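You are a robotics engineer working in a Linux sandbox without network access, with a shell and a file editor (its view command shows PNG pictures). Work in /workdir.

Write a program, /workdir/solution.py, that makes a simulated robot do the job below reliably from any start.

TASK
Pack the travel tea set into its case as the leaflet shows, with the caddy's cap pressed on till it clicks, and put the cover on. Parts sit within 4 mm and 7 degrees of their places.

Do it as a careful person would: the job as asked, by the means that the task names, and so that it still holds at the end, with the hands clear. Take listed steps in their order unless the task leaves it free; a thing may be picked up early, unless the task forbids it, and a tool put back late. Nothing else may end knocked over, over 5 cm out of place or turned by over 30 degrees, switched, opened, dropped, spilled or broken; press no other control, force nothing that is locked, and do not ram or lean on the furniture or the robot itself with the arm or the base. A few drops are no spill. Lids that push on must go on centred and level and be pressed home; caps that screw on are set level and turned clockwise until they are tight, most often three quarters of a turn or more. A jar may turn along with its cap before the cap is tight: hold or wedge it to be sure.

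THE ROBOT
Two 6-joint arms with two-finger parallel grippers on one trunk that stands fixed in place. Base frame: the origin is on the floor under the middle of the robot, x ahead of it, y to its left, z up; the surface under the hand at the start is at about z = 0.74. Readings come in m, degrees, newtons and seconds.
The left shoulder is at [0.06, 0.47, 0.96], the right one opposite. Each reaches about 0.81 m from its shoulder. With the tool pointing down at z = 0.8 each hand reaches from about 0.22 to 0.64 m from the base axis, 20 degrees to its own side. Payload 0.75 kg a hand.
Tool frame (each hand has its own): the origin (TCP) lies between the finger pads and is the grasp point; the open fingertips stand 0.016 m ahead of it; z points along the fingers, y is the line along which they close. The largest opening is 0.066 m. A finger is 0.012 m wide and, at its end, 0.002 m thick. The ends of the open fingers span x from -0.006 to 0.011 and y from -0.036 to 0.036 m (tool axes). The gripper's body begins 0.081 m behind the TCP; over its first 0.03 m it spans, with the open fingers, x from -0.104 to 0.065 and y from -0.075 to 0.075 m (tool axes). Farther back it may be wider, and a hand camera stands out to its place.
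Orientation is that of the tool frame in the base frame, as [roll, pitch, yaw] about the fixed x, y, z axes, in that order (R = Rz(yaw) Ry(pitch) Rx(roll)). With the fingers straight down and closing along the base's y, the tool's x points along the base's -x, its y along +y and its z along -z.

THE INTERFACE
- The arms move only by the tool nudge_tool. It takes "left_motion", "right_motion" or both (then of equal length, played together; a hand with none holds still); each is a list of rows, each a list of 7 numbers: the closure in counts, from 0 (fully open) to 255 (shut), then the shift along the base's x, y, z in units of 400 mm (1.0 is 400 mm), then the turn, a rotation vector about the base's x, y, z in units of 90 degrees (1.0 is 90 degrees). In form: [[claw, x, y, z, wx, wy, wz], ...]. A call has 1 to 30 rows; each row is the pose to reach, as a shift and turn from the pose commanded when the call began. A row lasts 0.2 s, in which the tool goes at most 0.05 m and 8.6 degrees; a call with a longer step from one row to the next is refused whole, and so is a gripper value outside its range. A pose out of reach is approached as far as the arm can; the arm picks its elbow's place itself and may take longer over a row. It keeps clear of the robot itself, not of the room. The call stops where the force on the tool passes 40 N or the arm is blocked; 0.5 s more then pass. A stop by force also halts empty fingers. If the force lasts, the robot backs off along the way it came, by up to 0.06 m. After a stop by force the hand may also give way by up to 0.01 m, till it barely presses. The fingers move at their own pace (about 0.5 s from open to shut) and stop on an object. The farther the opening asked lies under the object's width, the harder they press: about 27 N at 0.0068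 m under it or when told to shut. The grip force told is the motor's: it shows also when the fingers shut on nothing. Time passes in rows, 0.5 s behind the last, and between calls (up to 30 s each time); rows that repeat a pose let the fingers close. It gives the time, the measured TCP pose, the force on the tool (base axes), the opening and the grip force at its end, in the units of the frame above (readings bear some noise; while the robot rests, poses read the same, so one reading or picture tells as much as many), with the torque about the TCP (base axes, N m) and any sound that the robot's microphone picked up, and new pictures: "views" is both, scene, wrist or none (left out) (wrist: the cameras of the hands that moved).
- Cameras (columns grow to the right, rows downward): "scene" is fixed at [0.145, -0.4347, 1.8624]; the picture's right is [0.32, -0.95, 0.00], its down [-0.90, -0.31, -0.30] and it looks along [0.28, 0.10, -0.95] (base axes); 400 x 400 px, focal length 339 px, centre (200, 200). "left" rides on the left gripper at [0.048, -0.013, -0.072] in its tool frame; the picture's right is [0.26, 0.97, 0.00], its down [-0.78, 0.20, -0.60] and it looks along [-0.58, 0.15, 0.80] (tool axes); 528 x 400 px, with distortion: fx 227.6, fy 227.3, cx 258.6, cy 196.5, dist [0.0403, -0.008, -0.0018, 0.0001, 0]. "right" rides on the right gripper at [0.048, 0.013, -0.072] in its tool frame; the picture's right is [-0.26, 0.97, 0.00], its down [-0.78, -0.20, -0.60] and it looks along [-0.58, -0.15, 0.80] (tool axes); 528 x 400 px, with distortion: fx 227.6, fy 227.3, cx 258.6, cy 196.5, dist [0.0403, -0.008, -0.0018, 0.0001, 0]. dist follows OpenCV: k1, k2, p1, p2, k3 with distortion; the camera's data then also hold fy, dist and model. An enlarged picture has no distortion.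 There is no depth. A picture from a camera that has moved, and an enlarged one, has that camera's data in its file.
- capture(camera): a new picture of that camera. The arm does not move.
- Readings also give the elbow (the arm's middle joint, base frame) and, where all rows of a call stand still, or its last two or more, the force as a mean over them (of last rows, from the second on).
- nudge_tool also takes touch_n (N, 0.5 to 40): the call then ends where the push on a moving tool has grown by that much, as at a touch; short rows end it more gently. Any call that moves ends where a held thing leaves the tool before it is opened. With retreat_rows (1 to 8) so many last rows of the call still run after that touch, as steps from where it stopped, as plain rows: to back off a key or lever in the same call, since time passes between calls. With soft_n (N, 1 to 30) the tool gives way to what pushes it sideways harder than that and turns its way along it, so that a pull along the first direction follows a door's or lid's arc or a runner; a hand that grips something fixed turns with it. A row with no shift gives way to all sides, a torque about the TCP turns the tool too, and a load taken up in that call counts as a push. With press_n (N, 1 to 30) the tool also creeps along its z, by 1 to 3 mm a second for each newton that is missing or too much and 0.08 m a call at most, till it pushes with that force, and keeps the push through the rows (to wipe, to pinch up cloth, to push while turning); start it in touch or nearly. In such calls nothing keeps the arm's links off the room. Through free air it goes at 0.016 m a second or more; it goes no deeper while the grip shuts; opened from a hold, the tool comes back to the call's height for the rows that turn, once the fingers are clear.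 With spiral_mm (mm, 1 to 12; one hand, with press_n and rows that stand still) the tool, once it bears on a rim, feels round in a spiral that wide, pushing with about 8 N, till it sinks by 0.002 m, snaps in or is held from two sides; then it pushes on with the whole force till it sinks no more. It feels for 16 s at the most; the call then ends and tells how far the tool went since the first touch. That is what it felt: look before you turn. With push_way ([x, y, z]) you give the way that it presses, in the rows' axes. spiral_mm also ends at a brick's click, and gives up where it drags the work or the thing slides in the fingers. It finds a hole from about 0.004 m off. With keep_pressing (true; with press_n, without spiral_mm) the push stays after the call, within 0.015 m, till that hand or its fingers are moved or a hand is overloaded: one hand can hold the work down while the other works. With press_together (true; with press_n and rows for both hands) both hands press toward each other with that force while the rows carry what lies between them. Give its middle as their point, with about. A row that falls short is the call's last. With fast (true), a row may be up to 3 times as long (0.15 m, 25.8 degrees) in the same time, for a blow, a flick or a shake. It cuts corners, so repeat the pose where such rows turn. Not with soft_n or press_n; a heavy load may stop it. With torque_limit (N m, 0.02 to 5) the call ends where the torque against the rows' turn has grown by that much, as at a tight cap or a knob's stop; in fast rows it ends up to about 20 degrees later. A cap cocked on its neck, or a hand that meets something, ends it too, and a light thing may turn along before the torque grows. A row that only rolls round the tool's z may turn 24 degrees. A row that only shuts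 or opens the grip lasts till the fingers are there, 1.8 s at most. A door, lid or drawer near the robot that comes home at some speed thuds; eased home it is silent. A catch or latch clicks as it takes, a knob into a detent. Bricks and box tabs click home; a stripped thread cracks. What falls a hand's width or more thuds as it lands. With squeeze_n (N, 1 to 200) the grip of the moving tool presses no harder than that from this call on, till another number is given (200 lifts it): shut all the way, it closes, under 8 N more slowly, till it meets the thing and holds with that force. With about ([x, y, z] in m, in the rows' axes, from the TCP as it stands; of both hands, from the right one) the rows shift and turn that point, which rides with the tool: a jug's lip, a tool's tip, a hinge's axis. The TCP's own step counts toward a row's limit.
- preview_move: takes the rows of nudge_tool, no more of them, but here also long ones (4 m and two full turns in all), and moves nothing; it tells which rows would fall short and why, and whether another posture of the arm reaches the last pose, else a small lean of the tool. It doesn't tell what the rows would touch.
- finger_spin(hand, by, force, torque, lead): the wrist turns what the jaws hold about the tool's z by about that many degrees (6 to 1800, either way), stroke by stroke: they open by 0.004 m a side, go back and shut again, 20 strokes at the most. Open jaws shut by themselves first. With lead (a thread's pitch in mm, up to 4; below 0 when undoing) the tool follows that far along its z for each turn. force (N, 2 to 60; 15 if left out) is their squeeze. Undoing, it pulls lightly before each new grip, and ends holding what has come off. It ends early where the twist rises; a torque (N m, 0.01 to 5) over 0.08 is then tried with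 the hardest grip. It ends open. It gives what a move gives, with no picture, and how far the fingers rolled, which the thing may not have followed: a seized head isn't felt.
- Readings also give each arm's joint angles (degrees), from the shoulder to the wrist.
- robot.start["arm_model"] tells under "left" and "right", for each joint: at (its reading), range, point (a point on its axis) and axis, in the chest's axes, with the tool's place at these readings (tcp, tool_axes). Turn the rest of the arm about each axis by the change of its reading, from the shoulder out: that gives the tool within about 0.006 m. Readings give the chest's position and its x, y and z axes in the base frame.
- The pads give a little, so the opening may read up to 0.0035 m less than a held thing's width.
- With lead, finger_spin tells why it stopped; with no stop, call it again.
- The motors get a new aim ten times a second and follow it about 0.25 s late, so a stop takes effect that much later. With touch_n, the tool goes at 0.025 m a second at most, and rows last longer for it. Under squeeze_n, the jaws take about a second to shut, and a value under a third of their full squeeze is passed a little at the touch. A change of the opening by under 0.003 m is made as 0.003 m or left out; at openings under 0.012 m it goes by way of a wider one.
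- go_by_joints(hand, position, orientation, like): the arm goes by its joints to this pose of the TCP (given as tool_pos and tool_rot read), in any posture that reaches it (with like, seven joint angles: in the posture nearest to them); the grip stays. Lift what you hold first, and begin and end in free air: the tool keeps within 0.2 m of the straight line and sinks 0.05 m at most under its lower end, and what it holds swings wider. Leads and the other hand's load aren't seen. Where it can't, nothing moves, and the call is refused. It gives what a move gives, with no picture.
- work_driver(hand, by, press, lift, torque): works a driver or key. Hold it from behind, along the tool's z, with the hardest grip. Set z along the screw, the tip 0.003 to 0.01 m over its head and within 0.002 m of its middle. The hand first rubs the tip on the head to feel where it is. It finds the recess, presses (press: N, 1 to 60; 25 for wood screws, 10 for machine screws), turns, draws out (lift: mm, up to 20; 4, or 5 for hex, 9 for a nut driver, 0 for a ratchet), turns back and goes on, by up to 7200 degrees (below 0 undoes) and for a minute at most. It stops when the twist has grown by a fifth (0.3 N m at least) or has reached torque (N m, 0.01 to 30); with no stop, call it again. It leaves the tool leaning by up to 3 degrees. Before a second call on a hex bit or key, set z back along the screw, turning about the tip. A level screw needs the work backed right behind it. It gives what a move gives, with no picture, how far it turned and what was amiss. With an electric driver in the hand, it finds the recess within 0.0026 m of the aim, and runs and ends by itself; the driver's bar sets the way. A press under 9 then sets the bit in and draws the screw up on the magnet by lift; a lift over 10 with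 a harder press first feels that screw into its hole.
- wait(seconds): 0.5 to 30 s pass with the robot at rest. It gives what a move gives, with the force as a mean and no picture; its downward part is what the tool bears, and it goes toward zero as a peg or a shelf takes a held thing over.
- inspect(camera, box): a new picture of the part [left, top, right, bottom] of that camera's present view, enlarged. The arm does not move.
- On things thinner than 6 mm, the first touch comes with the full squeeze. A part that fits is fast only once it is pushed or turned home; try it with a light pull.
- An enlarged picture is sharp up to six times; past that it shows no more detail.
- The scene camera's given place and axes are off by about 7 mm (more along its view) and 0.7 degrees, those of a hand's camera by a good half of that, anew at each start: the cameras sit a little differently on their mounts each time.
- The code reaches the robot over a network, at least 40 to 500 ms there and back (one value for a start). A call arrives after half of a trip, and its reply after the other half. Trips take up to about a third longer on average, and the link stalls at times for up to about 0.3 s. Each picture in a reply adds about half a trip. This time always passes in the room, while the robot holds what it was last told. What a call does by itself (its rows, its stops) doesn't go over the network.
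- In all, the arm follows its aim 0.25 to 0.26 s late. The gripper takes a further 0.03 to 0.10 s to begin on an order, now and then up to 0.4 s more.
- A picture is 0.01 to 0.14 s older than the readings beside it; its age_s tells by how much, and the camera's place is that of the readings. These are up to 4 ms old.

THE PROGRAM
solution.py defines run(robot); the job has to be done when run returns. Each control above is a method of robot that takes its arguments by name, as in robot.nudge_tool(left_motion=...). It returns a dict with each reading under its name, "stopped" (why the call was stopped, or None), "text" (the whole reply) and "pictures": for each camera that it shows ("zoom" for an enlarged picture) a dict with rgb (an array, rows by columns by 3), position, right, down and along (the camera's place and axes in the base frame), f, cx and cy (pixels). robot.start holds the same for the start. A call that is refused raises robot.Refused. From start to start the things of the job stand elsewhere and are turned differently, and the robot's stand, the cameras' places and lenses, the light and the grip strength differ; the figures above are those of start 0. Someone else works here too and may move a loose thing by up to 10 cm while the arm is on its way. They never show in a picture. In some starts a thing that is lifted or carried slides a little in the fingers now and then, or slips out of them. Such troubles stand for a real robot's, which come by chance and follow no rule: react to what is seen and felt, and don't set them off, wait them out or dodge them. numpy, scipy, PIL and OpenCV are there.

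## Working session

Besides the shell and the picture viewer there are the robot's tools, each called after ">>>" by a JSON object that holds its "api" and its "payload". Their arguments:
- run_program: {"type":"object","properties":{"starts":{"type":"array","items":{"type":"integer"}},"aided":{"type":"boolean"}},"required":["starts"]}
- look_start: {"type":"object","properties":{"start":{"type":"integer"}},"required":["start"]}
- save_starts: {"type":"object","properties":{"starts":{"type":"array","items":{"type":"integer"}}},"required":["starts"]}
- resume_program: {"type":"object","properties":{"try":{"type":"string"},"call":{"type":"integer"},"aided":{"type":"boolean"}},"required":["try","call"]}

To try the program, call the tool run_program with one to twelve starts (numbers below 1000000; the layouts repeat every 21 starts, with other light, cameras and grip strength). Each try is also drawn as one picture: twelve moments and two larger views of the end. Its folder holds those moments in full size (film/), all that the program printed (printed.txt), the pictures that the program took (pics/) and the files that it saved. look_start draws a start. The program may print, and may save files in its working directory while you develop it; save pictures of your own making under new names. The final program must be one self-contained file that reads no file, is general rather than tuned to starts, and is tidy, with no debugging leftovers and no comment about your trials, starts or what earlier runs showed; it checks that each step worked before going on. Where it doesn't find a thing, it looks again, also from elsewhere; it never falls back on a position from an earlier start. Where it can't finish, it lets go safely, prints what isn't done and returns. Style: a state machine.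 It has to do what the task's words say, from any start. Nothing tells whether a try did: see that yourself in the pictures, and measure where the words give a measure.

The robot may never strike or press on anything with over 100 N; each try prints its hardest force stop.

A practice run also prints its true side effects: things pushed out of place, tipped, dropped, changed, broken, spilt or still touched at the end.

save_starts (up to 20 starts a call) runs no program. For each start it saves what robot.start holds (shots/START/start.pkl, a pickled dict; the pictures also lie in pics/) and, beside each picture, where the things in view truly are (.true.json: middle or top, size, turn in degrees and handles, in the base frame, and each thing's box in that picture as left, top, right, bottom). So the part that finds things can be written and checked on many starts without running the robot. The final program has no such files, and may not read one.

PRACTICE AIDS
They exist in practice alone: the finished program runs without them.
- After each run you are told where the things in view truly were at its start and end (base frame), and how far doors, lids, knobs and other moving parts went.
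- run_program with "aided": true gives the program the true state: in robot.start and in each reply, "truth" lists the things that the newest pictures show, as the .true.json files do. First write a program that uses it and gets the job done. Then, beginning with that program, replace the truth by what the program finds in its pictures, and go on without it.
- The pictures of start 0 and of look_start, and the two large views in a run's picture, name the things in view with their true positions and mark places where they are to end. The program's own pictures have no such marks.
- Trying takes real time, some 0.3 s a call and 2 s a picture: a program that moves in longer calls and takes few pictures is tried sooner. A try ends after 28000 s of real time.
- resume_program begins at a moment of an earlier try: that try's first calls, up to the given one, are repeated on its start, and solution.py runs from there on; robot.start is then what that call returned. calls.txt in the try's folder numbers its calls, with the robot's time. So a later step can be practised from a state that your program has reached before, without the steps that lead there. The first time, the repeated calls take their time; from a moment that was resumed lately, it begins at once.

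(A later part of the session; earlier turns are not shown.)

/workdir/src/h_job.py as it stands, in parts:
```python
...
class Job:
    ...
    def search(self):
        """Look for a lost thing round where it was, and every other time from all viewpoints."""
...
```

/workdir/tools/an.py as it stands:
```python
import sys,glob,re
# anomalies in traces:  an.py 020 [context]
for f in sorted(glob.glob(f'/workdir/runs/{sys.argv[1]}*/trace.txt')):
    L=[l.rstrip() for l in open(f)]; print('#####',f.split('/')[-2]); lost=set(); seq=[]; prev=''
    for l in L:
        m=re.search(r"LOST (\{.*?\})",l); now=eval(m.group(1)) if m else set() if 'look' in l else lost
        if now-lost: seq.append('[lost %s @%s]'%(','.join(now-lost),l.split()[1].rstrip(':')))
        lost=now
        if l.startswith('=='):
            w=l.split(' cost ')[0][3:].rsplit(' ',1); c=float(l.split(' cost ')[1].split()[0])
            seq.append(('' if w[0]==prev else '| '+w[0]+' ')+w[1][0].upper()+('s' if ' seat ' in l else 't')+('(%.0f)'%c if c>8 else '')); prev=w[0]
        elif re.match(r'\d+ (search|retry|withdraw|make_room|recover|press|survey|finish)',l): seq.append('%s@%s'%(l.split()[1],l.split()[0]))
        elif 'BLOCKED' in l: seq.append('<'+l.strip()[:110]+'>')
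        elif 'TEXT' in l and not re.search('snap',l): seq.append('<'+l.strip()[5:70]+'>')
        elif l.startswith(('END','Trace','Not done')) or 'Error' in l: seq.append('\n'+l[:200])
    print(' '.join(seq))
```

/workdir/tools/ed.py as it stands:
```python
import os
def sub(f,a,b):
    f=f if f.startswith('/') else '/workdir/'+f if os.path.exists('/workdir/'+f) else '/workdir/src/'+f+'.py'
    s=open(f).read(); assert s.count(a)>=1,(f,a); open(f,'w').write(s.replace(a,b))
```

>>> {"api": "run_program", "payload": {"starts": [0,2,4,6,7,8,9,10,13,15,17,19], "aided": true}}

```text
start 0: the program ran to its end; ended at 835 s after 316 calls; force stops 0; side effects: none; picture: runs/027_start0/film.png
truly, at the start (base frame, m): fitted tea case middle [0.482, -0.362, 0.753], turned -105.0 degrees; clay brewing pot middle [0.676, 0.064, 0.763], turned 24.0 degrees; sharing pitcher middle [0.581, 0.1, 0.778], turned -126.0 degrees; sealed travel caddy middle [0.598, -0.131, 0.779], turned 46.0 degrees; tasting cup middle [0.433, -0.103, 0.765], turned 92.0 degrees; tasting cup middle [0.42, 0.062, 0.765], turned -90.0 degrees; tasting cup middle [0.313, -0.139, 0.765], turned -67.0 degrees; tasting cup middle [0.42, -0.03, 0.765], turned -90.0 degrees; steel infuser middle [0.5, -0.122, 0.766], turned -90.0 degrees; clay pot lid middle [0.5, 0.062, 0.761], turned -90.0 degrees; bamboo tea scoop middle [0.323, 0.012, 0.755], turned -25.0 degrees; bamboo case cover middle [0.473, -0.697, 0.8], turned 178.0 degrees; travel caddy cap middle [0.497, -0.012, 0.756], turned -4.0 degrees; tea ware board middle [0.46, -0.03, 0.744], turned -90.0 degrees; checked towel middle [0.394, 0.3, 0.762], its own corners [[0.302, 0.399, 0.771], [0.302, 0.193, 0.774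], [0.489, 0.206, 0.746], [0.5, 0.417, 0.746]], 36% lying open; bamboo washing basket middle [0.5, 0.3, 0.777], turned -90.0 degrees
truly, at the end (base frame, m): fitted tea case middle [0.482, -0.362, 0.753], turned -105.0 degrees; clay brewing pot middle [0.677, 0.086, 0.763], turned 30.0 degrees; sharing pitcher middle [0.524, -0.38, 0.78], turned -167.0 degrees; sealed travel caddy middle [0.651, -0.713, 0.762], turned 80.0 degrees; tasting cup middle [0.433, -0.103, 0.765], turned 92.0 degrees; tasting cup middle [0.42, 0.062, 0.765], turned -90.0 degrees; tasting cup middle [0.449, -0.389, 0.767], turned -96.0 degrees; tasting cup middle [0.431, -0.454, 0.767], turned -148.0 degrees; steel infuser middle [0.5, -0.122, 0.766], turned -90.0 degrees; clay pot lid middle [0.5, 0.062, 0.761], turned -90.0 degrees; bamboo tea scoop middle [0.323, 0.012, 0.755], turned -25.0 degrees; bamboo case cover middle [0.473, -0.697, 0.8], turned 178.0 degrees; travel caddy cap middle [0.497, -0.012, 0.756], turned -4.0 degrees
314 finish pot w=66.0 f=[13.2 -8.5  0.8]
END calls=317 t=835 cpu=253 wall=1471 left: ['scoop', 'green cup', 'blue cup', 'pot', 'caddy', 'cap', 'infuser', 'lid', 'cover'] {'blocked': 3, ('search', 'caddy'): 6, 'pitcher': 3, ('search', 'pitcher'): 2, 'pot': 6, ('search', 'pot'): 6, 'room': 5}

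start 2: the program ran to its end; ended at 555 s after 287 calls; force stops 0; side effects: none; picture: runs/027_start2/film.png
truly, at the start (base frame, m): fitted tea case middle [0.48, -0.354, 0.753], turned -86.0 degrees; clay brewing pot middle [0.58, -0.03, 0.771], turned -90.0 degrees; sharing pitcher middle [0.652, -0.014, 0.77], turned -96.0 degrees; sealed travel caddy middle [0.58, -0.122, 0.779], turned -90.0 degrees; tasting cup middle [0.292, -0.198, 0.757], turned -115.0 degrees; tasting cup middle [0.404, 0.052, 0.765], turned 140.0 degrees; tasting cup middle [0.34, -0.122, 0.765], turned -90.0 degrees; tasting cup middle [0.42, -0.03, 0.765], turned -90.0 degrees; steel infuser middle [0.585, 0.069, 0.766], turned -144.0 degrees; clay pot lid middle [0.5, 0.062, 0.761], turned -90.0 degrees; bamboo tea scoop middle [0.34, 0.02, 0.755], turned -90.0 degrees; bamboo case cover middle [0.451, -0.704, 0.8], turned -54.0 degrees; travel caddy cap middle [0.5, -0.03, 0.756], turned -90.0 degrees; tea ware board middle [0.46, -0.03, 0.744], turned -90.0 degrees; checked towel middle [0.394, 0.3, 0.762], its own corners [[0.302, 0.399, 0.771], [0.302, 0.193, 0.774], [0.489, 0.206, 0.746], [0.5, 0.417, 0.746]], 36% lying open; bamboo washing basket middle [0.5, 0.3, 0.777], turned -90.0 degrees
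truly, at the end (base frame, m): fitted tea case middle [0.48, -0.354, 0.753], turned -86.0 degrees; clay brewing pot middle [0.522, -0.263, 0.773], turned -134.0 degrees; sharing pitcher middle [0.526, -0.355, 0.78], turned 165.0 degrees; sealed travel caddy middle [0.533, -0.441, 0.781], turned 50.0 degrees; tasting cup middle [0.292, -0.198, 0.757], turned -115.0 degrees; tasting cup middle [0.404, 0.052, 0.765], turned 140.0 degrees; tasting cup middle [0.457, -0.389, 0.767], turned -130.0 degrees; tasting cup middle [0.462, -0.457, 0.767], turned -97.0 degrees; steel infuser middle [0.521, -0.262, 0.788], turned 80.0 degrees; clay pot lid middle [0.5, 0.063, 0.761], turned -89.0 degrees; bamboo tea scoop middle [0.34, 0.02, 0.755], turned -90.0 degrees; bamboo case cover middle [0.451, -0.704, 0.8], turned -54.0 degrees; travel caddy cap middle [0.5, -0.031, 0.756], turned -90.0 degrees; tea ware board middle [0.46, -0.03, 0.744], turned -90.0 degrees; travel tea set leaflet middle [0.796, -0.347, 0.873], turned -75.0 degrees
287 accept infuser w=66.1 f=[-0.2 -0.8 -5.4]
END calls=288 t=554 cpu=103 wall=789 left: ['scoop', 'green cup', 'blue cup', 'cap', 'lid', 'cover'] {'blocked': 4, ('search', 'caddy'): 2, ('search', 'pot'): 2, ('search', 'pitcher'): 2, ('search', 'infuser'): 2}

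start 4: the program ran to its end; ended at 1026 s after 428 calls; force stops 0; side effects: none; picture: runs/027_start4/film.png
truly, at the start (base frame, m): fitted tea case middle [0.508, -0.169, 0.753], turned -88.0 degrees; clay brewing pot middle [0.595, 0.181, 0.771], turned 164.0 degrees; sharing pitcher middle [0.58, 0.262, 0.778], turned -90.0 degrees; sealed travel caddy middle [0.676, 0.256, 0.771], turned -121.0 degrees; tasting cup middle [0.413, 0.091, 0.765], turned 30.0 degrees; tasting cup middle [0.42, 0.262, 0.765], turned -90.0 degrees; tasting cup middle [0.304, 0.042, 0.765], turned -174.0 degrees; tasting cup middle [0.42, 0.17, 0.765], turned -90.0 degrees; steel infuser middle [0.583, 0.083, 0.766], turned -166.0 degrees; clay pot lid middle [0.5, 0.262, 0.761], turned -90.0 degrees; bamboo tea scoop middle [0.347, 0.194, 0.755], turned -97.0 degrees; bamboo case cover middle [0.451, -0.509, 0.8], turned 42.0 degrees; travel caddy cap middle [0.5, 0.17, 0.756], turned -90.0 degrees; tea ware board middle [0.46, 0.17, 0.744], turned -90.0 degrees; checked towel middle [0.394, 0.5, 0.762], its own corners [[0.302, 0.599, 0.771], [0.302, 0.393, 0.774], [0.489, 0.406, 0.746], [0.5, 0.617, 0.746]], 36% lying open; bamboo washing basket middle [0.5, 0.5, 0.777], turned -90.0 degrees
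truly, at the end (base frame, m): fitted tea case middle [0.508, -0.169, 0.753], turned -88.0 degrees; clay brewing pot middle [0.552, -0.08, 0.773], turned 169.0 degrees; sharing pitcher middle [0.556, -0.171, 0.78], turned 11.0 degrees; sealed travel caddy middle [0.559, -0.26, 0.781], turned -149.0 degrees; tasting cup middle [0.413, 0.091, 0.765], turned 30.0 degrees; tasting cup middle [0.42, 0.262, 0.765], turned -90.0 degrees; tasting cup middle [0.485, -0.203, 0.767], turned 159.0 degrees; tasting cup middle [0.488, -0.273, 0.767], turned -114.0 degrees; steel infuser middle [0.55, -0.081, 0.788], turned 50.0 degrees; bamboo tea scoop middle [0.347, 0.194, 0.755], turned -97.0 degrees; bamboo case cover middle [0.451, -0.509, 0.8], turned 42.0 degrees; travel caddy cap middle [0.5, 0.17, 0.756], turned -90.0 degrees; travel tea set leaflet middle [0.771, -0.144, 0.873], turned -94.0 degrees; tea ware board middle [0.46, 0.17, 0.744], turned -90.0 degrees; checked towel middle [0.394, 0.5, 0.762], its own corners [[0.302, 0.599, 0.771], [0.302, 0.393, 0.774], [0.489, 0.406, 0.746], [0.5, 0.617, 0.746]], 36% lying open; bamboo washing basket middle [0.5, 0.5, 0.777], turned -90.0 degrees
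428 accept infuser w=66.0 f=[15.6 12.1 -2.7]
END calls=429 t=1025 cpu=162 wall=1386 left: ['scoop', 'green cup', 'blue cup', 'cap', 'lid', 'cover'] {'pitcher': 3, 'blocked': 4, ('search', 'pitcher'): 2, 'caddy': 3, ('search', 'caddy'): 2, ('search', 'pot'): 2, 'infuser': 3, ('search', 'infuser'

start 6: the program ran to its end; ended at 1085 s after 380 calls; force stops 0; side effects: none; picture: runs/027_start6/film.png
truly, at the start (base frame, m): fitted tea case middle [0.505, -0.137, 0.753], turned -93.0 degrees; clay brewing pot middle [0.674, 0.12, 0.763], turned -159.0 degrees; sharing pitcher middle [0.61, 0.303, 0.778], turned -147.0 degrees; sealed travel caddy middle [0.673, 0.217, 0.771], turned -109.0 degrees; tasting cup middle [0.442, 0.071, 0.765], turned 151.0 degrees; tasting cup middle [0.42, 0.262, 0.765], turned -90.0 degrees; tasting cup middle [0.349, 0.126, 0.765], turned -79.0 degrees; tasting cup middle [0.42, 0.17, 0.765], turned -90.0 degrees; steel infuser middle [0.536, 0.069, 0.766], turned -122.0 degrees; clay pot lid middle [0.5, 0.262, 0.761], turned -90.0 degrees; bamboo tea scoop middle [0.309, 0.243, 0.755], turned 54.0 degrees; bamboo case cover middle [0.443, -0.489, 0.8], turned -16.0 degrees; travel caddy cap middle [0.488, 0.183, 0.756], turned -67.0 degrees; tea ware board middle [0.46, 0.17, 0.744], turned -90.0 degrees; checked towel middle [0.394, 0.5, 0.762], its own corners [[0.302, 0.599, 0.771], [0.302, 0.393, 0.774], [0.489, 0.406, 0.746], [0.5, 0.617, 0.746]], 36% lying open; bamboo washing basket middle [0.5, 0.5, 0.777], turned -90.0 degrees
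truly, at the end (base frame, m): fitted tea case middle [0.505, -0.137, 0.753], turned -93.0 degrees; clay brewing pot middle [0.76, 0.034, 0.766], turned -121.0 degrees; sharing pitcher middle [0.553, -0.144, 0.78], turned -1.0 degrees; sealed travel caddy middle [0.738, 0.095, 0.762], turned -21.0 degrees; tasting cup middle [0.442, 0.071, 0.765], turned 151.0 degrees; tasting cup middle [0.42, 0.262, 0.765], turned -90.0 degrees; tasting cup middle [0.48, -0.169, 0.767], turned -132.0 degrees; tasting cup middle [0.476, -0.237, 0.767], turned -144.0 degrees; steel infuser middle [0.536, 0.069, 0.766], turned -122.0 degrees; clay pot lid middle [0.5, 0.262, 0.761], turned -90.0 degrees; bamboo tea scoop middle [0.309, 0.243, 0.755], turned 54.0 degrees; bamboo case cover middle [0.443, -0.489, 0.8], turned -16.0 degrees; travel caddy cap middle [0.488, 0.183, 0.756], turned -67.0 degrees; checked towel middle [0.394, 0.5, 0.762], its own corners [[0.302, 0.599, 0.771], [0.302, 0.393, 0.774], [0.489, 0.406, 0.746], [0.5, 0.617, 0.746]], 36% lying open; bamboo washing basket middle [0.5, 0.5, 0.777], turned -90.0 degrees; red t-shirt middle [0.599, 0.508, 0.783], its own corners (two of the hem, then the upper outer ends) [[0.518, 0.519, 0.747], [0.607, 0.534, 0.746], [0.618, 0.407, 0.746], [0.545, 0.583, 0.747]], the middle of its top edge [0.687, 0.447, 0.747], 16% lying open
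378 finish caddy w=66.0 f=[-15.1   7.8  -0.1]
END calls=381 t=1085 cpu=484 wall=2106 left: ['scoop', 'green cup', 'blue cup', 'pot', 'caddy', 'cap', 'infuser', 'lid', 'cover'] {'pitcher': 3, 'blocked': 3, ('search', 'pitcher'): 2, ('search', 'pot'): 6, 'caddy': 6, ('search', 'caddy'): 6, 'room':

start 7: the program ran to its end; ended at 694 s after 272 calls; force stops 0; side effects: none; picture: runs/027_start7/film.png
truly, at the start (base frame, m): fitted tea case middle [0.475, -0.103, 0.753], turned 171.0 degrees; clay brewing pot middle [0.58, 0.27, 0.771], turned -90.0 degrees; sharing pitcher middle [0.679, 0.386, 0.77], turned -147.0 degrees; sealed travel caddy middle [0.58, 0.178, 0.779], turned -90.0 degrees; tasting cup middle [0.501, 0.146, 0.765], turned 47.0 degrees; tasting cup middle [0.42, 0.362, 0.765], turned -90.0 degrees; tasting cup middle [0.582, 0.11, 0.757], turned -107.0 degrees; tasting cup middle [0.392, 0.294, 0.765], turned 103.0 degrees; steel infuser middle [0.671, 0.292, 0.758], turned -163.0 degrees; clay pot lid middle [0.494, 0.337, 0.761], turned 145.0 degrees; bamboo tea scoop middle [0.34, 0.32, 0.755], turned -90.0 degrees; bamboo case cover middle [0.475, -0.451, 0.8], turned -117.0 degrees; travel caddy cap middle [0.508, 0.227, 0.756], turned -98.0 degrees; tea ware board middle [0.46, 0.27, 0.744], turned -90.0 degrees
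truly, at the end (base frame, m): fitted tea case middle [0.475, -0.103, 0.753], turned 171.0 degrees; clay brewing pot middle [0.553, -0.163, 0.773], turned -151.0 degrees; sharing pitcher middle [0.635, 0.421, 0.767], turned -140.0 degrees; sealed travel caddy middle [0.376, -0.134, 0.781], turned 139.0 degrees; tasting cup middle [0.42, 0.362, 0.765], turned -90.0 degrees; tasting cup middle [0.446, -0.076, 0.768], turned -74.0 degrees; steel infuser middle [0.317, 0.078, 0.758], turned 156.0 degrees; clay pot lid middle [0.494, 0.337, 0.761], turned 145.0 degrees; bamboo tea scoop middle [0.34, 0.32, 0.755], turned -90.0 degrees; bamboo case cover middle [0.475, -0.451, 0.8], turned -117.0 degrees; checked towel middle [0.394, 0.6, 0.762], its own corners [[0.302, 0.699, 0.771], [0.302, 0.493, 0.774], [0.489, 0.506, 0.746], [0.5, 0.717, 0.746]], 36% lying open; bamboo washing basket middle [0.5, 0.6, 0.777], turned -90.0 degrees; red t-shirt middle [0.599, 0.607, 0.783], its own corners (two of the hem, then the upper outer ends) [[0.518, 0.619, 0.747], [0.607, 0.634, 0.746], [0.618, 0.507, 0.746], [0.545, 0.683, 0.747]], the middle of its top edge [0.687, 0.547, 0.747], 16% lying open
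271 finish pitcher w=66.0 f=[-16.    3.3  -2.6]
END calls=273 t=694 cpu=322 wall=1556 left: ['scoop', 'green cup', 'blue cup', 'pitcher', 'cap', 'infuser', 'lid', 'cover'] {'blocked': 4, ('search', 'caddy'): 2, ('search', 'pot'): 2, 'pitcher': 6, ('search', 'pitcher'): 6, 'room': 5, ('search', 'in

start 8: the program ran to its end; ended at 955 s after 409 calls; force stops 0; side effects: none; picture: runs/027_start8/film.png
truly, at the start (base frame, m): fitted tea case middle [0.504, -0.164, 0.753], turned -90.0 degrees; clay brewing pot middle [0.58, 0.17, 0.771], turned -90.0 degrees; sharing pitcher middle [0.676, 0.252, 0.77], turned 112.0 degrees; sealed travel caddy middle [0.664, 0.147, 0.771], turned -158.0 degrees; tasting cup middle [0.472, 0.076, 0.765], turned -153.0 degrees; tasting cup middle [0.42, 0.262, 0.765], turned -90.0 degrees; tasting cup middle [0.316, 0.102, 0.765], turned -65.0 degrees; tasting cup middle [0.4, 0.193, 0.765], turned -91.0 degrees; steel infuser middle [0.55, 0.078, 0.766], turned -20.0 degrees; clay pot lid middle [0.533, 0.266, 0.761], turned -39.0 degrees; bamboo tea scoop middle [0.34, 0.22, 0.755], turned -90.0 degrees; bamboo case cover middle [0.537, -0.52, 0.8], turned -160.0 degrees; travel caddy cap middle [0.464, 0.157, 0.756], turned 94.0 degrees; tea ware board middle [0.46, 0.17, 0.744], turned -90.0 degrees; checked towel middle [0.394, 0.5, 0.762], its own corners [[0.302, 0.599, 0.771], [0.302, 0.393, 0.774], [0.489, 0.406, 0.746], [0.5, 0.617, 0.746]], 36% lying open; bamboo washing basket middle [0.5, 0.5, 0.777], turned -90.0 degrees
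truly, at the end (base frame, m): fitted tea case middle [0.504, -0.164, 0.753], turned -90.0 degrees; clay brewing pot middle [0.553, -0.074, 0.773], turned 158.0 degrees; sharing pitcher middle [0.553, -0.168, 0.78], turned -2.0 degrees; sealed travel caddy middle [0.552, -0.255, 0.781], turned -171.0 degrees; tasting cup middle [0.477, 0.089, 0.765], turned -139.0 degrees; tasting cup middle [0.42, 0.262, 0.765], turned -90.0 degrees; tasting cup middle [0.481, -0.197, 0.767], turned -98.0 degrees; tasting cup middle [0.481, -0.265, 0.767], turned -120.0 degrees; steel infuser middle [0.552, -0.075, 0.788], turned -162.0 degrees; clay pot lid middle [0.533, 0.266, 0.761], turned -39.0 degrees; bamboo tea scoop middle [0.34, 0.22, 0.755], turned -90.0 degrees; bamboo case cover middle [0.537, -0.52, 0.8], turned -160.0 degrees; travel caddy cap middle [0.464, 0.157, 0.756], turned 94.0 degrees; travel tea set leaflet middle [0.734, -0.148, 0.873], turned -90.0 degrees; tea ware board middle [0.46, 0.17, 0.744], turned -90.0 degrees; checked towel middle [0.394, 0.5, 0.762], its own corners [[0.302, 0.599, 0.771], [0.302, 0.393, 0.774], [0.489, 0.406, 0.746], [0.5, 0.617, 0.746]], 36% lying open
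409 accept infuser w=66.0 f=[13.6  9.4 -2.4]
END calls=410 t=954 cpu=159 wall=1320 left: ['scoop', 'green cup', 'blue cup', 'cap', 'lid', 'cover'] {'blocked': 5, ('search', 'pot'): 2, ('search', 'pitcher'): 2, 'caddy': 4, ('search', 'caddy'): 4, 'infuser': 3, ('search', 'infuser'): 2}

start 9: the program ran to its end; ended at 1171 s after 518 calls; force stops 0; side effects: none; picture: runs/027_start9/film.png
truly, at the start (base frame, m): fitted tea case middle [0.474, -0.21, 0.753], turned 76.0 degrees; clay brewing pot middle [0.58, 0.17, 0.771], turned -90.0 degrees; sharing pitcher middle [0.678, 0.205, 0.77], turned -24.0 degrees; sealed travel caddy middle [0.601, 0.093, 0.779], turned -128.0 degrees; tasting cup middle [0.42, 0.078, 0.765], turned -90.0 degrees; tasting cup middle [0.392, 0.244, 0.765], turned -59.0 degrees; tasting cup middle [0.348, 0.117, 0.765], turned -92.0 degrees; tasting cup middle [0.573, 0.261, 0.765], turned 8.0 degrees; steel infuser middle [0.499, 0.1, 0.766], turned -15.0 degrees; clay pot lid middle [0.5, 0.262, 0.761], turned -90.0 degrees; bamboo tea scoop middle [0.31, 0.233, 0.755], turned 111.0 degrees; bamboo case cover middle [0.482, -0.553, 0.8], turned 17.0 degrees; travel caddy cap middle [0.5, 0.17, 0.756], turned -90.0 degrees; tea ware board middle [0.46, 0.17, 0.744], turned -90.0 degrees; checked towel middle [0.394, 0.5, 0.762], its own corners [[0.302, 0.599, 0.771], [0.302, 0.393, 0.774], [0.489, 0.406, 0.746], [0.5, 0.617, 0.746]], 36% lying open
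truly, at the end (base frame, m): fitted tea case middle [0.475, -0.21, 0.753], turned 76.0 degrees; clay brewing pot middle [0.406, -0.283, 0.773], turned -111.0 degrees; sharing pitcher middle [0.431, -0.193, 0.78], turned 180.0 degrees; sealed travel caddy middle [0.452, -0.108, 0.781], turned -128.0 degrees; tasting cup middle [0.418, 0.078, 0.765], turned -86.0 degrees; tasting cup middle [0.392, 0.244, 0.765], turned -59.0 degrees; tasting cup middle [0.507, -0.182, 0.767], turned -124.0 degrees; tasting cup middle [0.524, -0.118, 0.767], turned -30.0 degrees; steel infuser middle [0.499, -0.009, 0.758], turned 110.0 degrees; clay pot lid middle [0.5, 0.262, 0.761], turned -90.0 degrees; bamboo tea scoop middle [0.31, 0.233, 0.755], turned 111.0 degrees; bamboo case cover middle [0.482, -0.553, 0.8], turned 17.0 degrees; travel caddy cap middle [0.5, 0.17, 0.756], turned -90.0 degrees; checked towel middle [0.394, 0.5, 0.762], its own corners [[0.302, 0.599, 0.771], [0.302, 0.393, 0.774], [0.489, 0.406, 0.746], [0.5, 0.617, 0.746]], 36% lying open; bamboo washing basket middle [0.5, 0.5, 0.777], turned -90.0 degrees
516 finish infuser w=64.7 f=[ 6.6  6.5 -1. ]
END calls=519 t=1171 cpu=361 wall=2027 left: ['scoop', 'green cup', 'blue cup', 'cap', 'infuser', 'lid', 'cover'] {'pot': 4, 'blocked': 4, ('search', 'pot'): 4, ('search', 'caddy'): 2, 'pitcher': 3, ('search', 'pitcher'): 2, ('search', 'infuser'): 6}

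start 10: the program ran to its end; ended at 1183 s after 419 calls; force stops 0; side effects: none; picture: runs/027_start10/film.png
truly, at the start (base frame, m): fitted tea case middle [0.514, -0.263, 0.753], turned -84.0 degrees; clay brewing pot middle [0.576, 0.065, 0.771], turned -90.0 degrees; sharing pitcher middle [0.637, 0.148, 0.774], turned -148.0 degrees; sealed travel caddy middle [0.523, -0.017, 0.779], turned -176.0 degrees; tasting cup middle [0.416, 0.011, 0.765], turned 163.0 degrees; tasting cup middle [0.417, 0.158, 0.765], turned -90.0 degrees; tasting cup middle [0.315, -0.072, 0.765], turned -145.0 degrees; tasting cup middle [0.39, 0.088, 0.765], turned -83.0 degrees; steel infuser middle [0.664, 0.066, 0.758], turned -171.0 degrees; clay pot lid middle [0.497, 0.158, 0.761], turned -90.0 degrees; bamboo tea scoop middle [0.337, 0.117, 0.755], turned -90.0 degrees; bamboo case cover middle [0.48, -0.651, 0.8], turned 170.0 degrees; travel caddy cap middle [0.496, 0.066, 0.756], turned -90.0 degrees; tea ware board middle [0.456, 0.066, 0.744], turned -90.0 degrees
truly, at the end (base frame, m): fitted tea case middle [0.514, -0.263, 0.753], turned -84.0 degrees; clay brewing pot middle [0.552, -0.169, 0.773], turned 178.0 degrees; sharing pitcher middle [0.561, -0.264, 0.78], turned 141.0 degrees; sealed travel caddy middle [0.571, -0.349, 0.781], turned -177.0 degrees; tasting cup middle [0.414, 0.009, 0.765], turned 163.0 degrees; tasting cup middle [0.417, 0.158, 0.765], turned -90.0 degrees; tasting cup middle [0.495, -0.3, 0.767], turned 173.0 degrees; tasting cup middle [0.502, -0.368, 0.767], turned -111.0 degrees; steel infuser middle [0.765, 0.123, 0.758], turned 48.0 degrees; clay pot lid middle [0.497, 0.158, 0.761],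 turned -90.0 degrees; bamboo tea scoop middle [0.337, 0.117, 0.755], turned -90.0 degrees; bamboo case cover middle [0.48, -0.651, 0.8], turned 170.0 degrees; travel caddy cap middle [0.501, 0.068, 0.756], turned -92.0 degrees; checked towel middle [0.394, 0.4, 0.762], its own corners [[0.302, 0.499, 0.771], [0.302, 0.293, 0.774], [0.489, 0.306, 0.746], [0.5, 0.517, 0.746]], 36% lying open; bamboo washing basket middle [0.5, 0.4, 0.777], turned -90.0 degrees
417 finish infuser w=66.0 f=[ 3.   2.5 -4.9]
END calls=420 t=1183 cpu=429 wall=2072 left: ['scoop', 'green cup', 'blue cup', 'cap', 'infuser', 'lid', 'cover'] {'blocked': 4, ('search', 'caddy'): 2, 'pot': 3, ('search', 'pot'): 2, ('search', 'pitcher'): 2, 'infuser': 14, ('search', 'infuser'): 4

start 13: the program ran to its end; ended at 1426 s after 491 calls; force stops 0; side effects: none; picture: runs/027_start13/film.png
truly, at the start (base frame, m): fitted tea case middle [0.407, -0.239, 0.753], turned -178.0 degrees; clay brewing pot middle [0.673, 0.257, 0.763], turned 155.0 degrees; sharing pitcher middle [0.596, 0.166, 0.778], turned -80.0 degrees; sealed travel caddy middle [0.539, 0.098, 0.779], turned 0.0 degrees; tasting cup middle [0.283, 0.181, 0.761], turned 93.0 degrees; tasting cup middle [0.405, 0.224, 0.765], turned 121.0 degrees; tasting cup middle [0.453, 0.068, 0.765], turned -125.0 degrees; tasting cup middle [0.397, 0.148, 0.765], turned 26.0 degrees; steel infuser middle [0.671, 0.124, 0.758], turned -94.0 degrees; clay pot lid middle [0.5, 0.262, 0.761], turned -90.0 degrees; bamboo tea scoop middle [0.34, 0.22, 0.755], turned -90.0 degrees; bamboo case cover middle [0.454, -0.545, 0.8], turned 140.0 degrees; travel caddy cap middle [0.498, 0.191, 0.756], turned 1.0 degrees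; tea ware board middle [0.46, 0.17, 0.744], turned -90.0 degrees
truly, at the end (base frame, m): fitted tea case middle [0.406, -0.239, 0.753], turned -178.0 degrees; clay brewing pot middle [0.496, -0.283, 0.773], turned 145.0 degrees; sharing pitcher middle [0.211, -0.717, 0.027], turned 63.0 degrees; sealed travel caddy middle [0.316, -0.288, 0.781], turned 95.0 degrees; tasting cup middle [0.283, 0.181, 0.761], turned 93.0 degrees; tasting cup middle [0.405, 0.224, 0.765], turned 121.0 degrees; tasting cup middle [0.372, -0.216, 0.767], turned -115.0 degrees; tasting cup middle [0.304, -0.218, 0.767], turned -15.0 degrees; steel infuser middle [0.671, 0.124, 0.758], turned -94.0 degrees; clay pot lid middle [0.5, 0.262, 0.761], turned -90.0 degrees; bamboo tea scoop middle [0.34, 0.22, 0.755], turned -90.0 degrees; bamboo case cover middle [0.454, -0.545, 0.8], turned 140.0 degrees; travel caddy cap middle [0.498, 0.191, 0.756], turned 1.0 degrees; checked towel middle [0.394, 0.5, 0.762], its own corners [[0.302, 0.599, 0.771], [0.302, 0.393, 0.774], [0.489, 0.406, 0.746], [0.5, 0.617, 0.746]], 36% lying open; bamboo washing basket middle [0.5, 0.5, 0.777], turned -90.0 degrees
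488 finish pot w=66.0 f=[-0.6  0.6 -5.5]
END calls=492 t=1426 cpu=351 wall=2112 left: ['scoop', 'green cup', 'blue cup', 'pitcher', 'cap', 'infuser', 'lid', 'cover'] {'caddy': 8, 'blocked': 4, ('search', 'caddy'): 4, ('search', 'pitcher'): 6, 'pot': 3, ('search', 'pot'): 2}

start 15: the program ran to its end; ended at 960 s after 370 calls; force stops 0; side effects: none; picture: runs/027_start15/film.png
truly, at the start (base frame, m): fitted tea case middle [0.491, -0.148, 0.753], turned -85.0 degrees; clay brewing pot middle [0.677, 0.278, 0.763], turned -23.0 degrees; sharing pitcher middle [0.58, 0.262, 0.778], turned -90.0 degrees; sealed travel caddy middle [0.654, 0.199, 0.771], turned 0.0 degrees; tasting cup middle [0.42, 0.078, 0.765], turned -90.0 degrees; tasting cup middle [0.389, 0.245, 0.765], turned -173.0 degrees; tasting cup middle [0.347, 0.06, 0.765], turned 132.0 degrees; tasting cup middle [0.465, 0.175, 0.765], turned 50.0 degrees; steel infuser middle [0.5, 0.078, 0.766], turned -90.0 degrees; clay pot lid middle [0.5, 0.262, 0.761], turned -90.0 degrees; bamboo tea scoop middle [0.308, 0.245, 0.755], turned 108.0 degrees; bamboo case cover middle [0.498, -0.524, 0.8], turned -95.0 degrees; travel caddy cap middle [0.574, 0.141, 0.756], turned -177.0 degrees; tea ware board middle [0.46, 0.17, 0.744], turned -90.0 degrees; checked towel middle [0.394, 0.5, 0.762], its own corners [[0.302, 0.599, 0.771], [0.302, 0.393, 0.774], [0.489, 0.406, 0.746], [0.5, 0.617, 0.746]], 36% lying open; bamboo washing basket middle [0.5, 0.5, 0.777], turned -90.0 degrees
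truly, at the end (base frame, m): fitted tea case middle [0.491, -0.148, 0.753], turned -85.0 degrees; clay brewing pot middle [0.773, 0.28, 0.763], turned -157.0 degrees; sharing pitcher middle [0.539, -0.147, 0.78], turned -175.0 degrees; sealed travel caddy middle [0.546, -0.234, 0.781], turned -172.0 degrees; tasting cup middle [0.42, 0.078, 0.765], turned -90.0 degrees; tasting cup middle [0.389, 0.245, 0.765], turned -173.0 degrees; tasting cup middle [0.471, -0.183, 0.767], turned 106.0 degrees; tasting cup middle [0.476, -0.25, 0.767], turned 2.0 degrees; steel infuser middle [0.327, 0.016, 0.763], turned -73.0 degrees; clay pot lid middle [0.5, 0.262, 0.761], turned -90.0 degrees; bamboo tea scoop middle [0.308, 0.245, 0.755], turned 108.0 degrees; bamboo case cover middle [0.498, -0.524, 0.8], turned -95.0 degrees; travel caddy cap middle [0.574, 0.141, 0.756], turned -177.0 degrees; checked towel middle [0.394, 0.5, 0.762], its own corners [[0.302, 0.599, 0.771], [0.302, 0.393, 0.774], [0.489, 0.406, 0.746], [0.5, 0.617, 0.746]], 36% lying open; bamboo washing basket middle [0.5, 0.5, 0.777], turned -90.0 degrees
368 finish pot w=65.9 f=[-18.9   3.9  -0.9]
END calls=371 t=960 cpu=413 wall=2010 left: ['scoop', 'green cup', 'blue cup', 'pot', 'cap', 'infuser', 'lid', 'cover'] {'pitcher': 3, 'blocked': 5, ('search', 'pitcher'): 2, 'caddy': 4, ('search', 'caddy'): 2, 'pot': 7, ('search', 'pot'): 6, 'room':

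start 17: the program ran to its end; ended at 1059 s after 485 calls; force stops 0; side effects: none; picture: runs/027_start17/film.png
truly, at the start (base frame, m): fitted tea case middle [0.518, -0.242, 0.753], turned -97.0 degrees; clay brewing pot middle [0.551, 0.294, 0.771], turned -180.0 degrees; sharing pitcher middle [0.641, 0.295, 0.774], turned 148.0 degrees; sealed travel caddy middle [0.678, 0.164, 0.771], turned -124.0 degrees; tasting cup middle [0.327, 0.131, 0.765], turned 159.0 degrees; tasting cup middle [0.393, 0.247, 0.765], turned -98.0 degrees; tasting cup middle [0.349, 0.009, 0.757], turned 10.0 degrees; tasting cup middle [0.569, 0.163, 0.765], turned 46.0 degrees; steel infuser middle [0.5, 0.078, 0.766], turned -90.0 degrees; clay pot lid middle [0.476, 0.251, 0.761], turned -171.0 degrees; bamboo tea scoop middle [0.317, 0.236, 0.755], turned -78.0 degrees; bamboo case cover middle [0.491, -0.534, 0.8], turned -7.0 degrees; travel caddy cap middle [0.447, 0.158, 0.756], turned 171.0 degrees; tea ware board middle [0.46, 0.17, 0.744], turned -90.0 degrees; checked towel middle [0.394, 0.5, 0.762], its own corners [[0.302, 0.599, 0.771], [0.302, 0.393, 0.774], [0.489, 0.406, 0.746], [0.5, 0.617, 0.746]], 36% lying open
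truly, at the end (base frame, m): fitted tea case middle [0.517, -0.242, 0.753], turned -97.0 degrees; clay brewing pot middle [0.574, -0.16, 0.773], turned 148.0 degrees; sharing pitcher middle [0.563, -0.253, 0.78], turned -1.0 degrees; sealed travel caddy middle [0.552, -0.338, 0.781], turned -176.0 degrees; tasting cup middle [0.327, 0.131, 0.765], turned 159.0 degrees; tasting cup middle [0.393, 0.247, 0.765], turned -98.0 degrees; tasting cup middle [0.49, -0.272, 0.767], turned -24.0 degrees; tasting cup middle [0.481, -0.34, 0.767], turned -36.0 degrees; steel infuser middle [0.573, -0.16, 0.788], turned -151.0 degrees; clay pot lid middle [0.476, 0.251, 0.761], turned -171.0 degrees; bamboo tea scoop middle [0.317, 0.236, 0.755], turned -78.0 degrees; bamboo case cover middle [0.491, -0.534, 0.8], turned -7.0 degrees; travel caddy cap middle [0.447, 0.158, 0.756], turned 171.0 degrees; travel tea set leaflet middle [0.804, -0.15, 0.873], turned -83.0 degrees; checked towel middle [0.394, 0.5, 0.762], its own corners [[0.302, 0.599, 0.771], [0.302, 0.393, 0.774], [0.489, 0.406, 0.746], [0.5, 0.617, 0.746]], 36% lying open; tea ware board middle [0.46, 0.17, 0.744], turned -90.0 degrees
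485 accept infuser w=66.0 f=[10.4  6.4 -4.1]
END calls=486 t=1058 cpu=226 wall=1630 left: ['scoop', 'green cup', 'blue cup', 'cap', 'lid', 'cover'] {'blocked': 4, ('search', 'pot'): 2, 'pitcher': 6, ('search', 'pitcher'): 2, 'caddy': 3, ('search', 'caddy'): 2, ('search', 'infuser'): 2}

start 19: the program ran to its end; ended at 1279 s after 484 calls; force stops 0; side effects: none; picture: runs/027_start19/film.png
truly, at the start (base frame, m): fitted tea case middle [0.473, -0.21, 0.753], turned -85.0 degrees; clay brewing pot middle [0.67, 0.235, 0.763], turned 29.0 degrees; sharing pitcher middle [0.583, 0.3, 0.778], turned 4.0 degrees; sealed travel caddy middle [0.675, 0.13, 0.771], turned 142.0 degrees; tasting cup middle [0.386, 0.091, 0.765], turned -125.0 degrees; tasting cup middle [0.42, 0.262, 0.765], turned -90.0 degrees; tasting cup middle [0.328, 0.01, 0.757], turned 70.0 degrees; tasting cup middle [0.427, 0.181, 0.765], turned 57.0 degrees; steel infuser middle [0.5, 0.078, 0.766], turned -90.0 degrees; clay pot lid middle [0.5, 0.262, 0.761], turned -90.0 degrees; bamboo tea scoop middle [0.289, 0.191, 0.752], turned -103.0 degrees; bamboo case cover middle [0.527, -0.551, 0.8], turned 16.0 degrees; travel caddy cap middle [0.506, 0.152, 0.756], turned 131.0 degrees; tea ware board middle [0.46, 0.17, 0.744], turned -90.0 degrees
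truly, at the end (base frame, m): fitted tea case middle [0.473, -0.21, 0.753], turned -85.0 degrees; clay brewing pot middle [0.513, -0.118, 0.773], turned 1.0 degrees; sharing pitcher middle [0.52, -0.209, 0.78], turned 95.0 degrees; sealed travel caddy middle [0.528, -0.296, 0.781], turned 36.0 degrees; tasting cup middle [0.386, 0.091, 0.765], turned -125.0 degrees; tasting cup middle [0.42, 0.262, 0.765], turned -90.0 degrees; tasting cup middle [0.453, -0.245, 0.767], turned 39.0 degrees; tasting cup middle [0.459, -0.313, 0.767], turned 17.0 degrees; steel infuser middle [0.474, -0.021, 0.765], turned -159.0 degrees; clay pot lid middle [0.5, 0.262, 0.761], turned -90.0 degrees; bamboo tea scoop middle [0.289, 0.191, 0.752], turned -103.0 degrees; bamboo case cover middle [0.527, -0.551, 0.8], turned 16.0 degrees; travel caddy cap middle [0.506, 0.152, 0.756], turned 131.0 degrees; checked towel middle [0.394, 0.5, 0.762], its own corners [[0.302, 0.599, 0.771], [0.302, 0.393, 0.774], [0.49, 0.407, 0.746], [0.5, 0.617, 0.746]], 36% lying open; bamboo washing basket middle [0.5, 0.501, 0.777], turned -90.0 degrees
481 finish infuser w=65.9 f=[-2.8 -5.5  1.4]
END calls=485 t=1278 cpu=430 wall=2168 left: ['scoop', 'green cup', 'blue cup', 'cap', 'infuser', 'lid', 'cover'] {'black cup': 3, 'pitcher': 3, 'blocked': 4, ('search', 'pitcher'): 2, ('search', 'pot'): 2, 'caddy': 4, ('search', 'caddy'): 2, ('retry
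```

```bash
cd /workdir/tools && python - <<'E'
from ed import sub
sub('/workdir/tools/an.py',"        elif 'BLOCKED' in l:","        elif 'DROP' in l: seq.append('\\n    DROP '+l.strip()[5:]+'\\n      ')\n        elif 'injected' in l: pass\n        elif 'BLOCKED' in l:")
sub('/workdir/tools/an.py',"elif 'TEXT' in l and not re.search('snap',l)","elif 'TEXT' in l and not re.search('snap|thud',l)")
sub('/workdir/tools/an.py',"seq.append('\\n'+l[:200])","seq.append('\\n'+l[:40])")
E
python an.py 027
```

```text
##### 027_start0
survey@0 | black cup Rs | white cup Rs | caddy Rs 
    DROP 109 caddy goal let go at [0.502, -0.465, 0.865] tilt 14 -> [([0.651, -0.713, 0.762], 90)]
       recover@109 search@110 [lost caddy @113] search@117 search@156 Rs search@167 search@174 | pitcher Lt 
    DROP 230 pitcher lift let go at [0.574, 0.104, 0.858] tilt 16 -> [([0.583, 0.106, 0.778], 0)]
       recover@230 search@231 [lost pitcher @234] Lt Rs | pot Lt(22) 
    DROP 306 pot lift let go at [0.685, 0.065, 0.853] tilt 9 -> [([0.677, 0.086, 0.763], 0)]
       recover@306 search@307 [lost pot @310] make_room@310 search@310 make_room@312 make_room@312 search@312 make_room@314 make_room@314 finish@314 
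END calls=317 t=835 cpu=253 wall=1471 le
##### 027_start10
survey@0 | white cup Rs | black cup Rs | caddy Rs 
    DROP 108 caddy lift let go at [0.522, -0.012, 0.864] tilt 40 -> [([0.535, -0.006, 0.779], 0)]
       recover@108 search@109 [lost caddy @112] Rs | pot Lt Rs 
    DROP 187 pot seat let go at [0.552, -0.166, 0.859] tilt 43 -> [([0.553, -0.167, 0.78], 27)]
       recover@187 search@188 [lost pot @192] Rs | pitcher Lt 
    DROP 240 pitcher way let go at [0.457, 0.055, 0.864] tilt 25 -> [([0.446, 0.053, 0.778], 0)]
       recover@240 search@241 [lost pitcher @244] Rs | infuser Lt 
    DROP 297 infuser lift let go at [0.662, 0.077, 0.855] tilt 30 -> [([0.765, 0.123, 0.758], 180)]
       recover@297 search@298 [lost infuser @301] search@303 Rs Rt(14) Rs(9) withdraw@365 Rt(14) [lost infuser @371] Rt(14) Rt(14) Rs withdraw@388 search@390 [lost infuser @392] Rs Rt(14) Rt(14) [lost infuser @408] Rt(14) Rt(14) Rt(14) finish@417 
END calls=420 t=1183 cpu=429 wall=2072 l
##### 027_start13
survey@0 | white cup Rs [lost white cup @42] Rs | black cup Lt Rs | caddy Lt 
    DROP 144 caddy way let go at [0.334, -0.001, 0.866] tilt 49 -> [([0.354, 0.001, 0.771], 0)]
       recover@144 search@145 [lost caddy @148] Rt(18) Rs <170 stopped in row 9 (right hand): the held thing left the tool; > <BLOCKED 170 ('stopped in row 9 (right hand): the held thing left the tool; the commanded pos ['carry', 'carry'> recover@170 search@171 [lost caddy @176] Rs(10) Rs Rs Rs Rs | pitcher Lt 
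    DROP 275 pitcher goal let go at [0.312, -0.014, 0.862] tilt 6 -> [([0.188, -0.771, 0.027], 92)]
       recover@275 search@276 [lost pitcher @279] search@283 search@320 search@329 search@365 search@374 | pot Lt 
    DROP 429 pot way let go at [0.566, 0.182, 0.861] tilt 36 -> [([0.576, 0.176, 0.771], 0)]
       recover@429 search@430 [lost pot @433] Lt Rs finish@488 
END calls=492 t=1426 cpu=351 wall=2112 l
##### 027_start15
survey@0 | white cup Rs | black cup Lt Rs | pitcher Lt 
    DROP 139 pitcher lift let go at [0.579, 0.261, 0.864] tilt 29 -> [([0.584, 0.259, 0.778], 0)]
       recover@139 search@140 [lost pitcher @143] Lt Rs | caddy Lt 
    DROP 216 caddy lift let go at [0.655, 0.2, 0.859] tilt 8 -> [([0.64, 0.118, 0.771], 180)]
       recover@216 search@217 [lost caddy @220] Lt(20) Lt(10) Rs | pot Ls 
    DROP 322 pot lift let go at [0.679, 0.278, 0.855] tilt 8 -> [([0.773, 0.28, 0.763], 180)]
       recover@322 search@323 [lost pot @327] Lt(21) <338 left hand out of reach, approached as far as the arm can: row> <BLOCKED 338 ('out of reach',) ['settle', 'straight', 'straight', 'follow', '_send']> recover@338 make_room@339 search@339 [lost pot @342] make_room@342 | infuser Lt 
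    DROP 357 infuser goal let go at [0.31, -0.015, 0.85] tilt 10 -> [([0.327, 0.016, 0.763], 15)]
       recover@357 search@358 [lost infuser @362] make_room@366 search@366 [lost pot @368] make_room@368 make_room@368 finish@368 
END calls=371 t=960 cpu=413 wall=2010 le
##### 027_start17
survey@0 | white cup Rs | black cup Lt Rs | pot Lt 
    DROP 139 pot way let go at [0.372, 0.049, 0.856] tilt 9 -> [([0.365, 0.046, 0.771], 0)]
       recover@139 search@140 [lost pot @143] Rs | pitcher Lt 
    DROP 199 pitcher goal let go at [0.31, -0.013, 0.86] tilt 7 -> [([0.39, -0.011, 0.767], 92)]
       recover@199 search@200 [lost pitcher @203] Rt(12) Lt(9) Rt(12) Lt(10) Rs | caddy Lt Rs 
    DROP 353 caddy seat let go at [0.557, -0.338, 0.867] tilt 45 -> [([0.559, -0.351, 0.786], 63)]
       recover@353 search@354 [lost caddy @357] Rs | infuser Rs 
    DROP 408 infuser goal let go at [0.577, -0.16, 0.855] tilt 34 -> [([0.576, -0.157, 0.804], 32)]
       recover@408 search@409 [lost infuser @413] search@417 Rs 
END calls=486 t=1058 cpu=226 wall=1630 l
##### 027_start19
survey@0 | white cup Rs | black cup Lt Rs [lost black cup @101] Rs | pitcher Lt 
    DROP 146 pitcher lift let go at [0.584, 0.296, 0.861] tilt 15 -> [([0.584, 0.322, 0.776], 31)]
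       recover@146 search@147 [lost pitcher @150] Lt Rs | pot Lt Rs 
    DROP 252 pot seat let go at [0.515, -0.122, 0.853] tilt 9 -> [([0.513, -0.118, 0.773], 0)]
       recover@252 search@253 [lost pot @256] | caddy Lt 
    DROP 278 caddy lift let go at [0.678, 0.127, 0.864] tilt 11 -> [([0.678, 0.14, 0.771], 0)]
       recover@278 search@279 [lost caddy @282] Lt Rs retry@333 [lost case @334] search@344 Rs | infuser Rs 
    DROP 397 infuser way let go at [0.512, -0.042, 0.857] tilt 31 -> [([0.474, -0.021, 0.765], 81)]
       recover@397 search@398 [lost infuser @401] Rs Rt(14) Rt(15) Rt(14) Rt(19) [lost infuser @427] Rt(16) Rs(13) Lt(17) Rt(16) Rs(12) Rt(21) Rt(13) Rs(9) finish@481 
END calls=485 t=1278 cpu=430 wall=2168 l
##### 027_start2
survey@0 | white cup Rs | black cup Rs | caddy Rs 
    DROP 110 caddy seat let go at [0.536, -0.447, 0.863] tilt 50 -> [([0.535, -0.45, 0.786], 99)]
       recover@110 search@111 [lost caddy @115] Rs(11) | pot Rs 
    DROP 165 pot lift let go at [0.587, -0.037, 0.859] tilt 35 -> [([0.585, -0.022, 0.771], 0)]
       recover@165 search@166 [lost pot @170] Rs | pitcher Rs(10) 
    DROP 220 pitcher goal let go at [0.528, -0.364, 0.864] tilt 15 -> [([0.526, -0.355, 0.78], 0)]
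       recover@220 search@221 [lost pitcher @224] | infuser Lt 
    DROP 247 infuser way let go at [0.452, -0.009, 0.857] tilt 30 -> [([0.484, 0.016, 0.771], 14)]
       recover@247 search@248 [lost infuser @251] Rs 
END calls=288 t=554 cpu=103 wall=789 lef
##### 027_start4
survey@0 | white cup Rs | black cup Lt Rs | pitcher Lt 
    DROP 144 pitcher goal let go at [0.309, -0.015, 0.865] tilt 41 -> [([0.326, 0.014, 0.77], 73)]
       recover@144 search@145 [lost pitcher @148] Lt Rs | caddy Lt 
    DROP 229 caddy goal let go at [0.309, -0.014, 0.868] tilt 39 -> [([0.465, -0.001, 0.763], 90)]
       recover@229 search@230 [lost caddy @233] Lt(24) Rs | pot Lt Rs 
    DROP 337 pot seat let go at [0.551, -0.076, 0.852] tilt 7 -> [([0.552, -0.08, 0.773], 0)]
       recover@337 search@338 [lost pot @341] | infuser Lt 
    DROP 362 infuser lift let go at [0.586, 0.087, 0.859] tilt 39 -> [([0.581, 0.08, 0.766], 0)]
       recover@362 search@363 [lost infuser @366] Lt Rs 
END calls=429 t=1025 cpu=162 wall=1386 l
##### 027_start6
survey@0 | white cup Rs | black cup Lt Rs | pitcher Lt 
    DROP 137 pitcher lift let go at [0.605, 0.308, 0.857] tilt 20 -> [([0.604, 0.325, 0.775], 18)]
       recover@137 search@138 [lost pitcher @141] Lt Rs | pot Ls 
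    DROP 212 pot lift let go at [0.671, 0.123, 0.856] tilt 21 -> [([0.759, 0.034, 0.766], 180)]
       recover@212 search@213 [lost pot @217] search@221 search@258 search@267 search@303 search@312 | caddy Lt 
    DROP 366 caddy lift let go at [0.668, 0.222, 0.861] tilt 19 -> [([0.738, 0.095, 0.762], 90)]
       recover@366 search@367 [lost caddy @370] make_room@374 search@374 make_room@376 make_room@376 search@376 make_room@378 make_room@378 finish@378 
END calls=381 t=1085 cpu=484 wall=2106 l
##### 027_start7
survey@0 | black cup Ls | white cup Ls | caddy Ls 
    DROP 112 caddy goal let go at [0.376, -0.121, 0.862] tilt 26 -> [([0.373, -0.148, 0.786], 60)]
       recover@112 search@113 [lost caddy @118] Rs | pot Lt Rs 
    DROP 198 pot seat let go at [0.558, -0.165, 0.86] tilt 42 -> [([0.553, -0.163, 0.773], 0)]
       recover@198 search@199 [lost pot @203] | pitcher Lt 
    DROP 224 pitcher lift let go at [0.687, 0.388, 0.862] tilt 25 -> [([0.635, 0.421, 0.767], 87)]
       recover@224 search@225 [lost pitcher @229] make_room@233 search@233 make_room@240 | infuser Lt 
    DROP 255 infuser way let go at [0.348, 0.111, 0.853] tilt 21 -> [([0.317, 0.078, 0.758], 0)]
       recover@255 search@256 [lost green cup,infuser @260] make_room@264 search@264 [lost pitcher @267] make_room@271 make_room@271 finish@271 
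END calls=273 t=694 cpu=322 wall=1556 le
##### 027_start8
survey@0 | white cup Rs | black cup Lt Rs | pot Lt 
    DROP 141 pot way let go at [0.451, 0.078, 0.859] tilt 36 -> [([0.436, 0.017, 0.768], 16)]
       recover@141 search@142 [lost pot @145] Rs | pitcher Lt 
    DROP 199 pitcher goal let go at [0.31, -0.015, 0.866] tilt 28 -> [([0.314, -0.004, 0.77], 0)]
       recover@199 search@200 [lost pitcher @203] Rs | caddy Lt 
    DROP 255 caddy way let go at [0.449, 0.051, 0.866] tilt 39 -> [([0.418, -0.002, 0.776], 54)]
       recover@255 search@256 [lost caddy @259] Rs <276 stopped in row 6 (right hand): the held thing left the tool; > <BLOCKED 276 ('stopped in row 6 (right hand): the held thing left the tool; the commanded pos ['carry', 'carry'> recover@276 search@278 [lost caddy @283] Rt(20) Rs | infuser Lt 
    DROP 339 infuser lift let go at [0.549, 0.077, 0.855] tilt 42 -> [([0.568, 0.08, 0.766], 0)]
       recover@339 search@340 [lost infuser @344] Lt Rs 
END calls=410 t=954 cpu=159 wall=1320 le
##### 027_start9
survey@0 | white cup Rs | black cup Lt Rs | pot Lt 
    DROP 147 pot lift let go at [0.586, 0.169, 0.857] tilt 11 -> [([0.577, 0.162, 0.771], 0)]
       recover@147 search@148 [lost pot @151] Lt Rs [lost pot @187] search@187 Rs | caddy Ls 
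    DROP 246 caddy goal let go at [0.45, -0.104, 0.864] tilt 20 -> [([0.468, -0.122, 0.797], 0)]
       recover@246 search@247 [lost caddy @252] Rs | pitcher Lt 
    DROP 300 pitcher lift let go at [0.677, 0.206, 0.86] tilt 25 -> [([0.652, 0.138, 0.767], 92)]
       recover@300 search@301 [lost pitcher @304] Lt(19) Rs(10) | infuser Lt 
    DROP 382 infuser way let go at [0.422, 0.054, 0.852] tilt 17 -> [([0.499, -0.009, 0.758], 180)]
       recover@382 search@383 [lost infuser @386] search@390 search@426 search@435 search@471 search@480 finish@516 
END calls=519 t=1171 cpu=361 wall=2027 l
```

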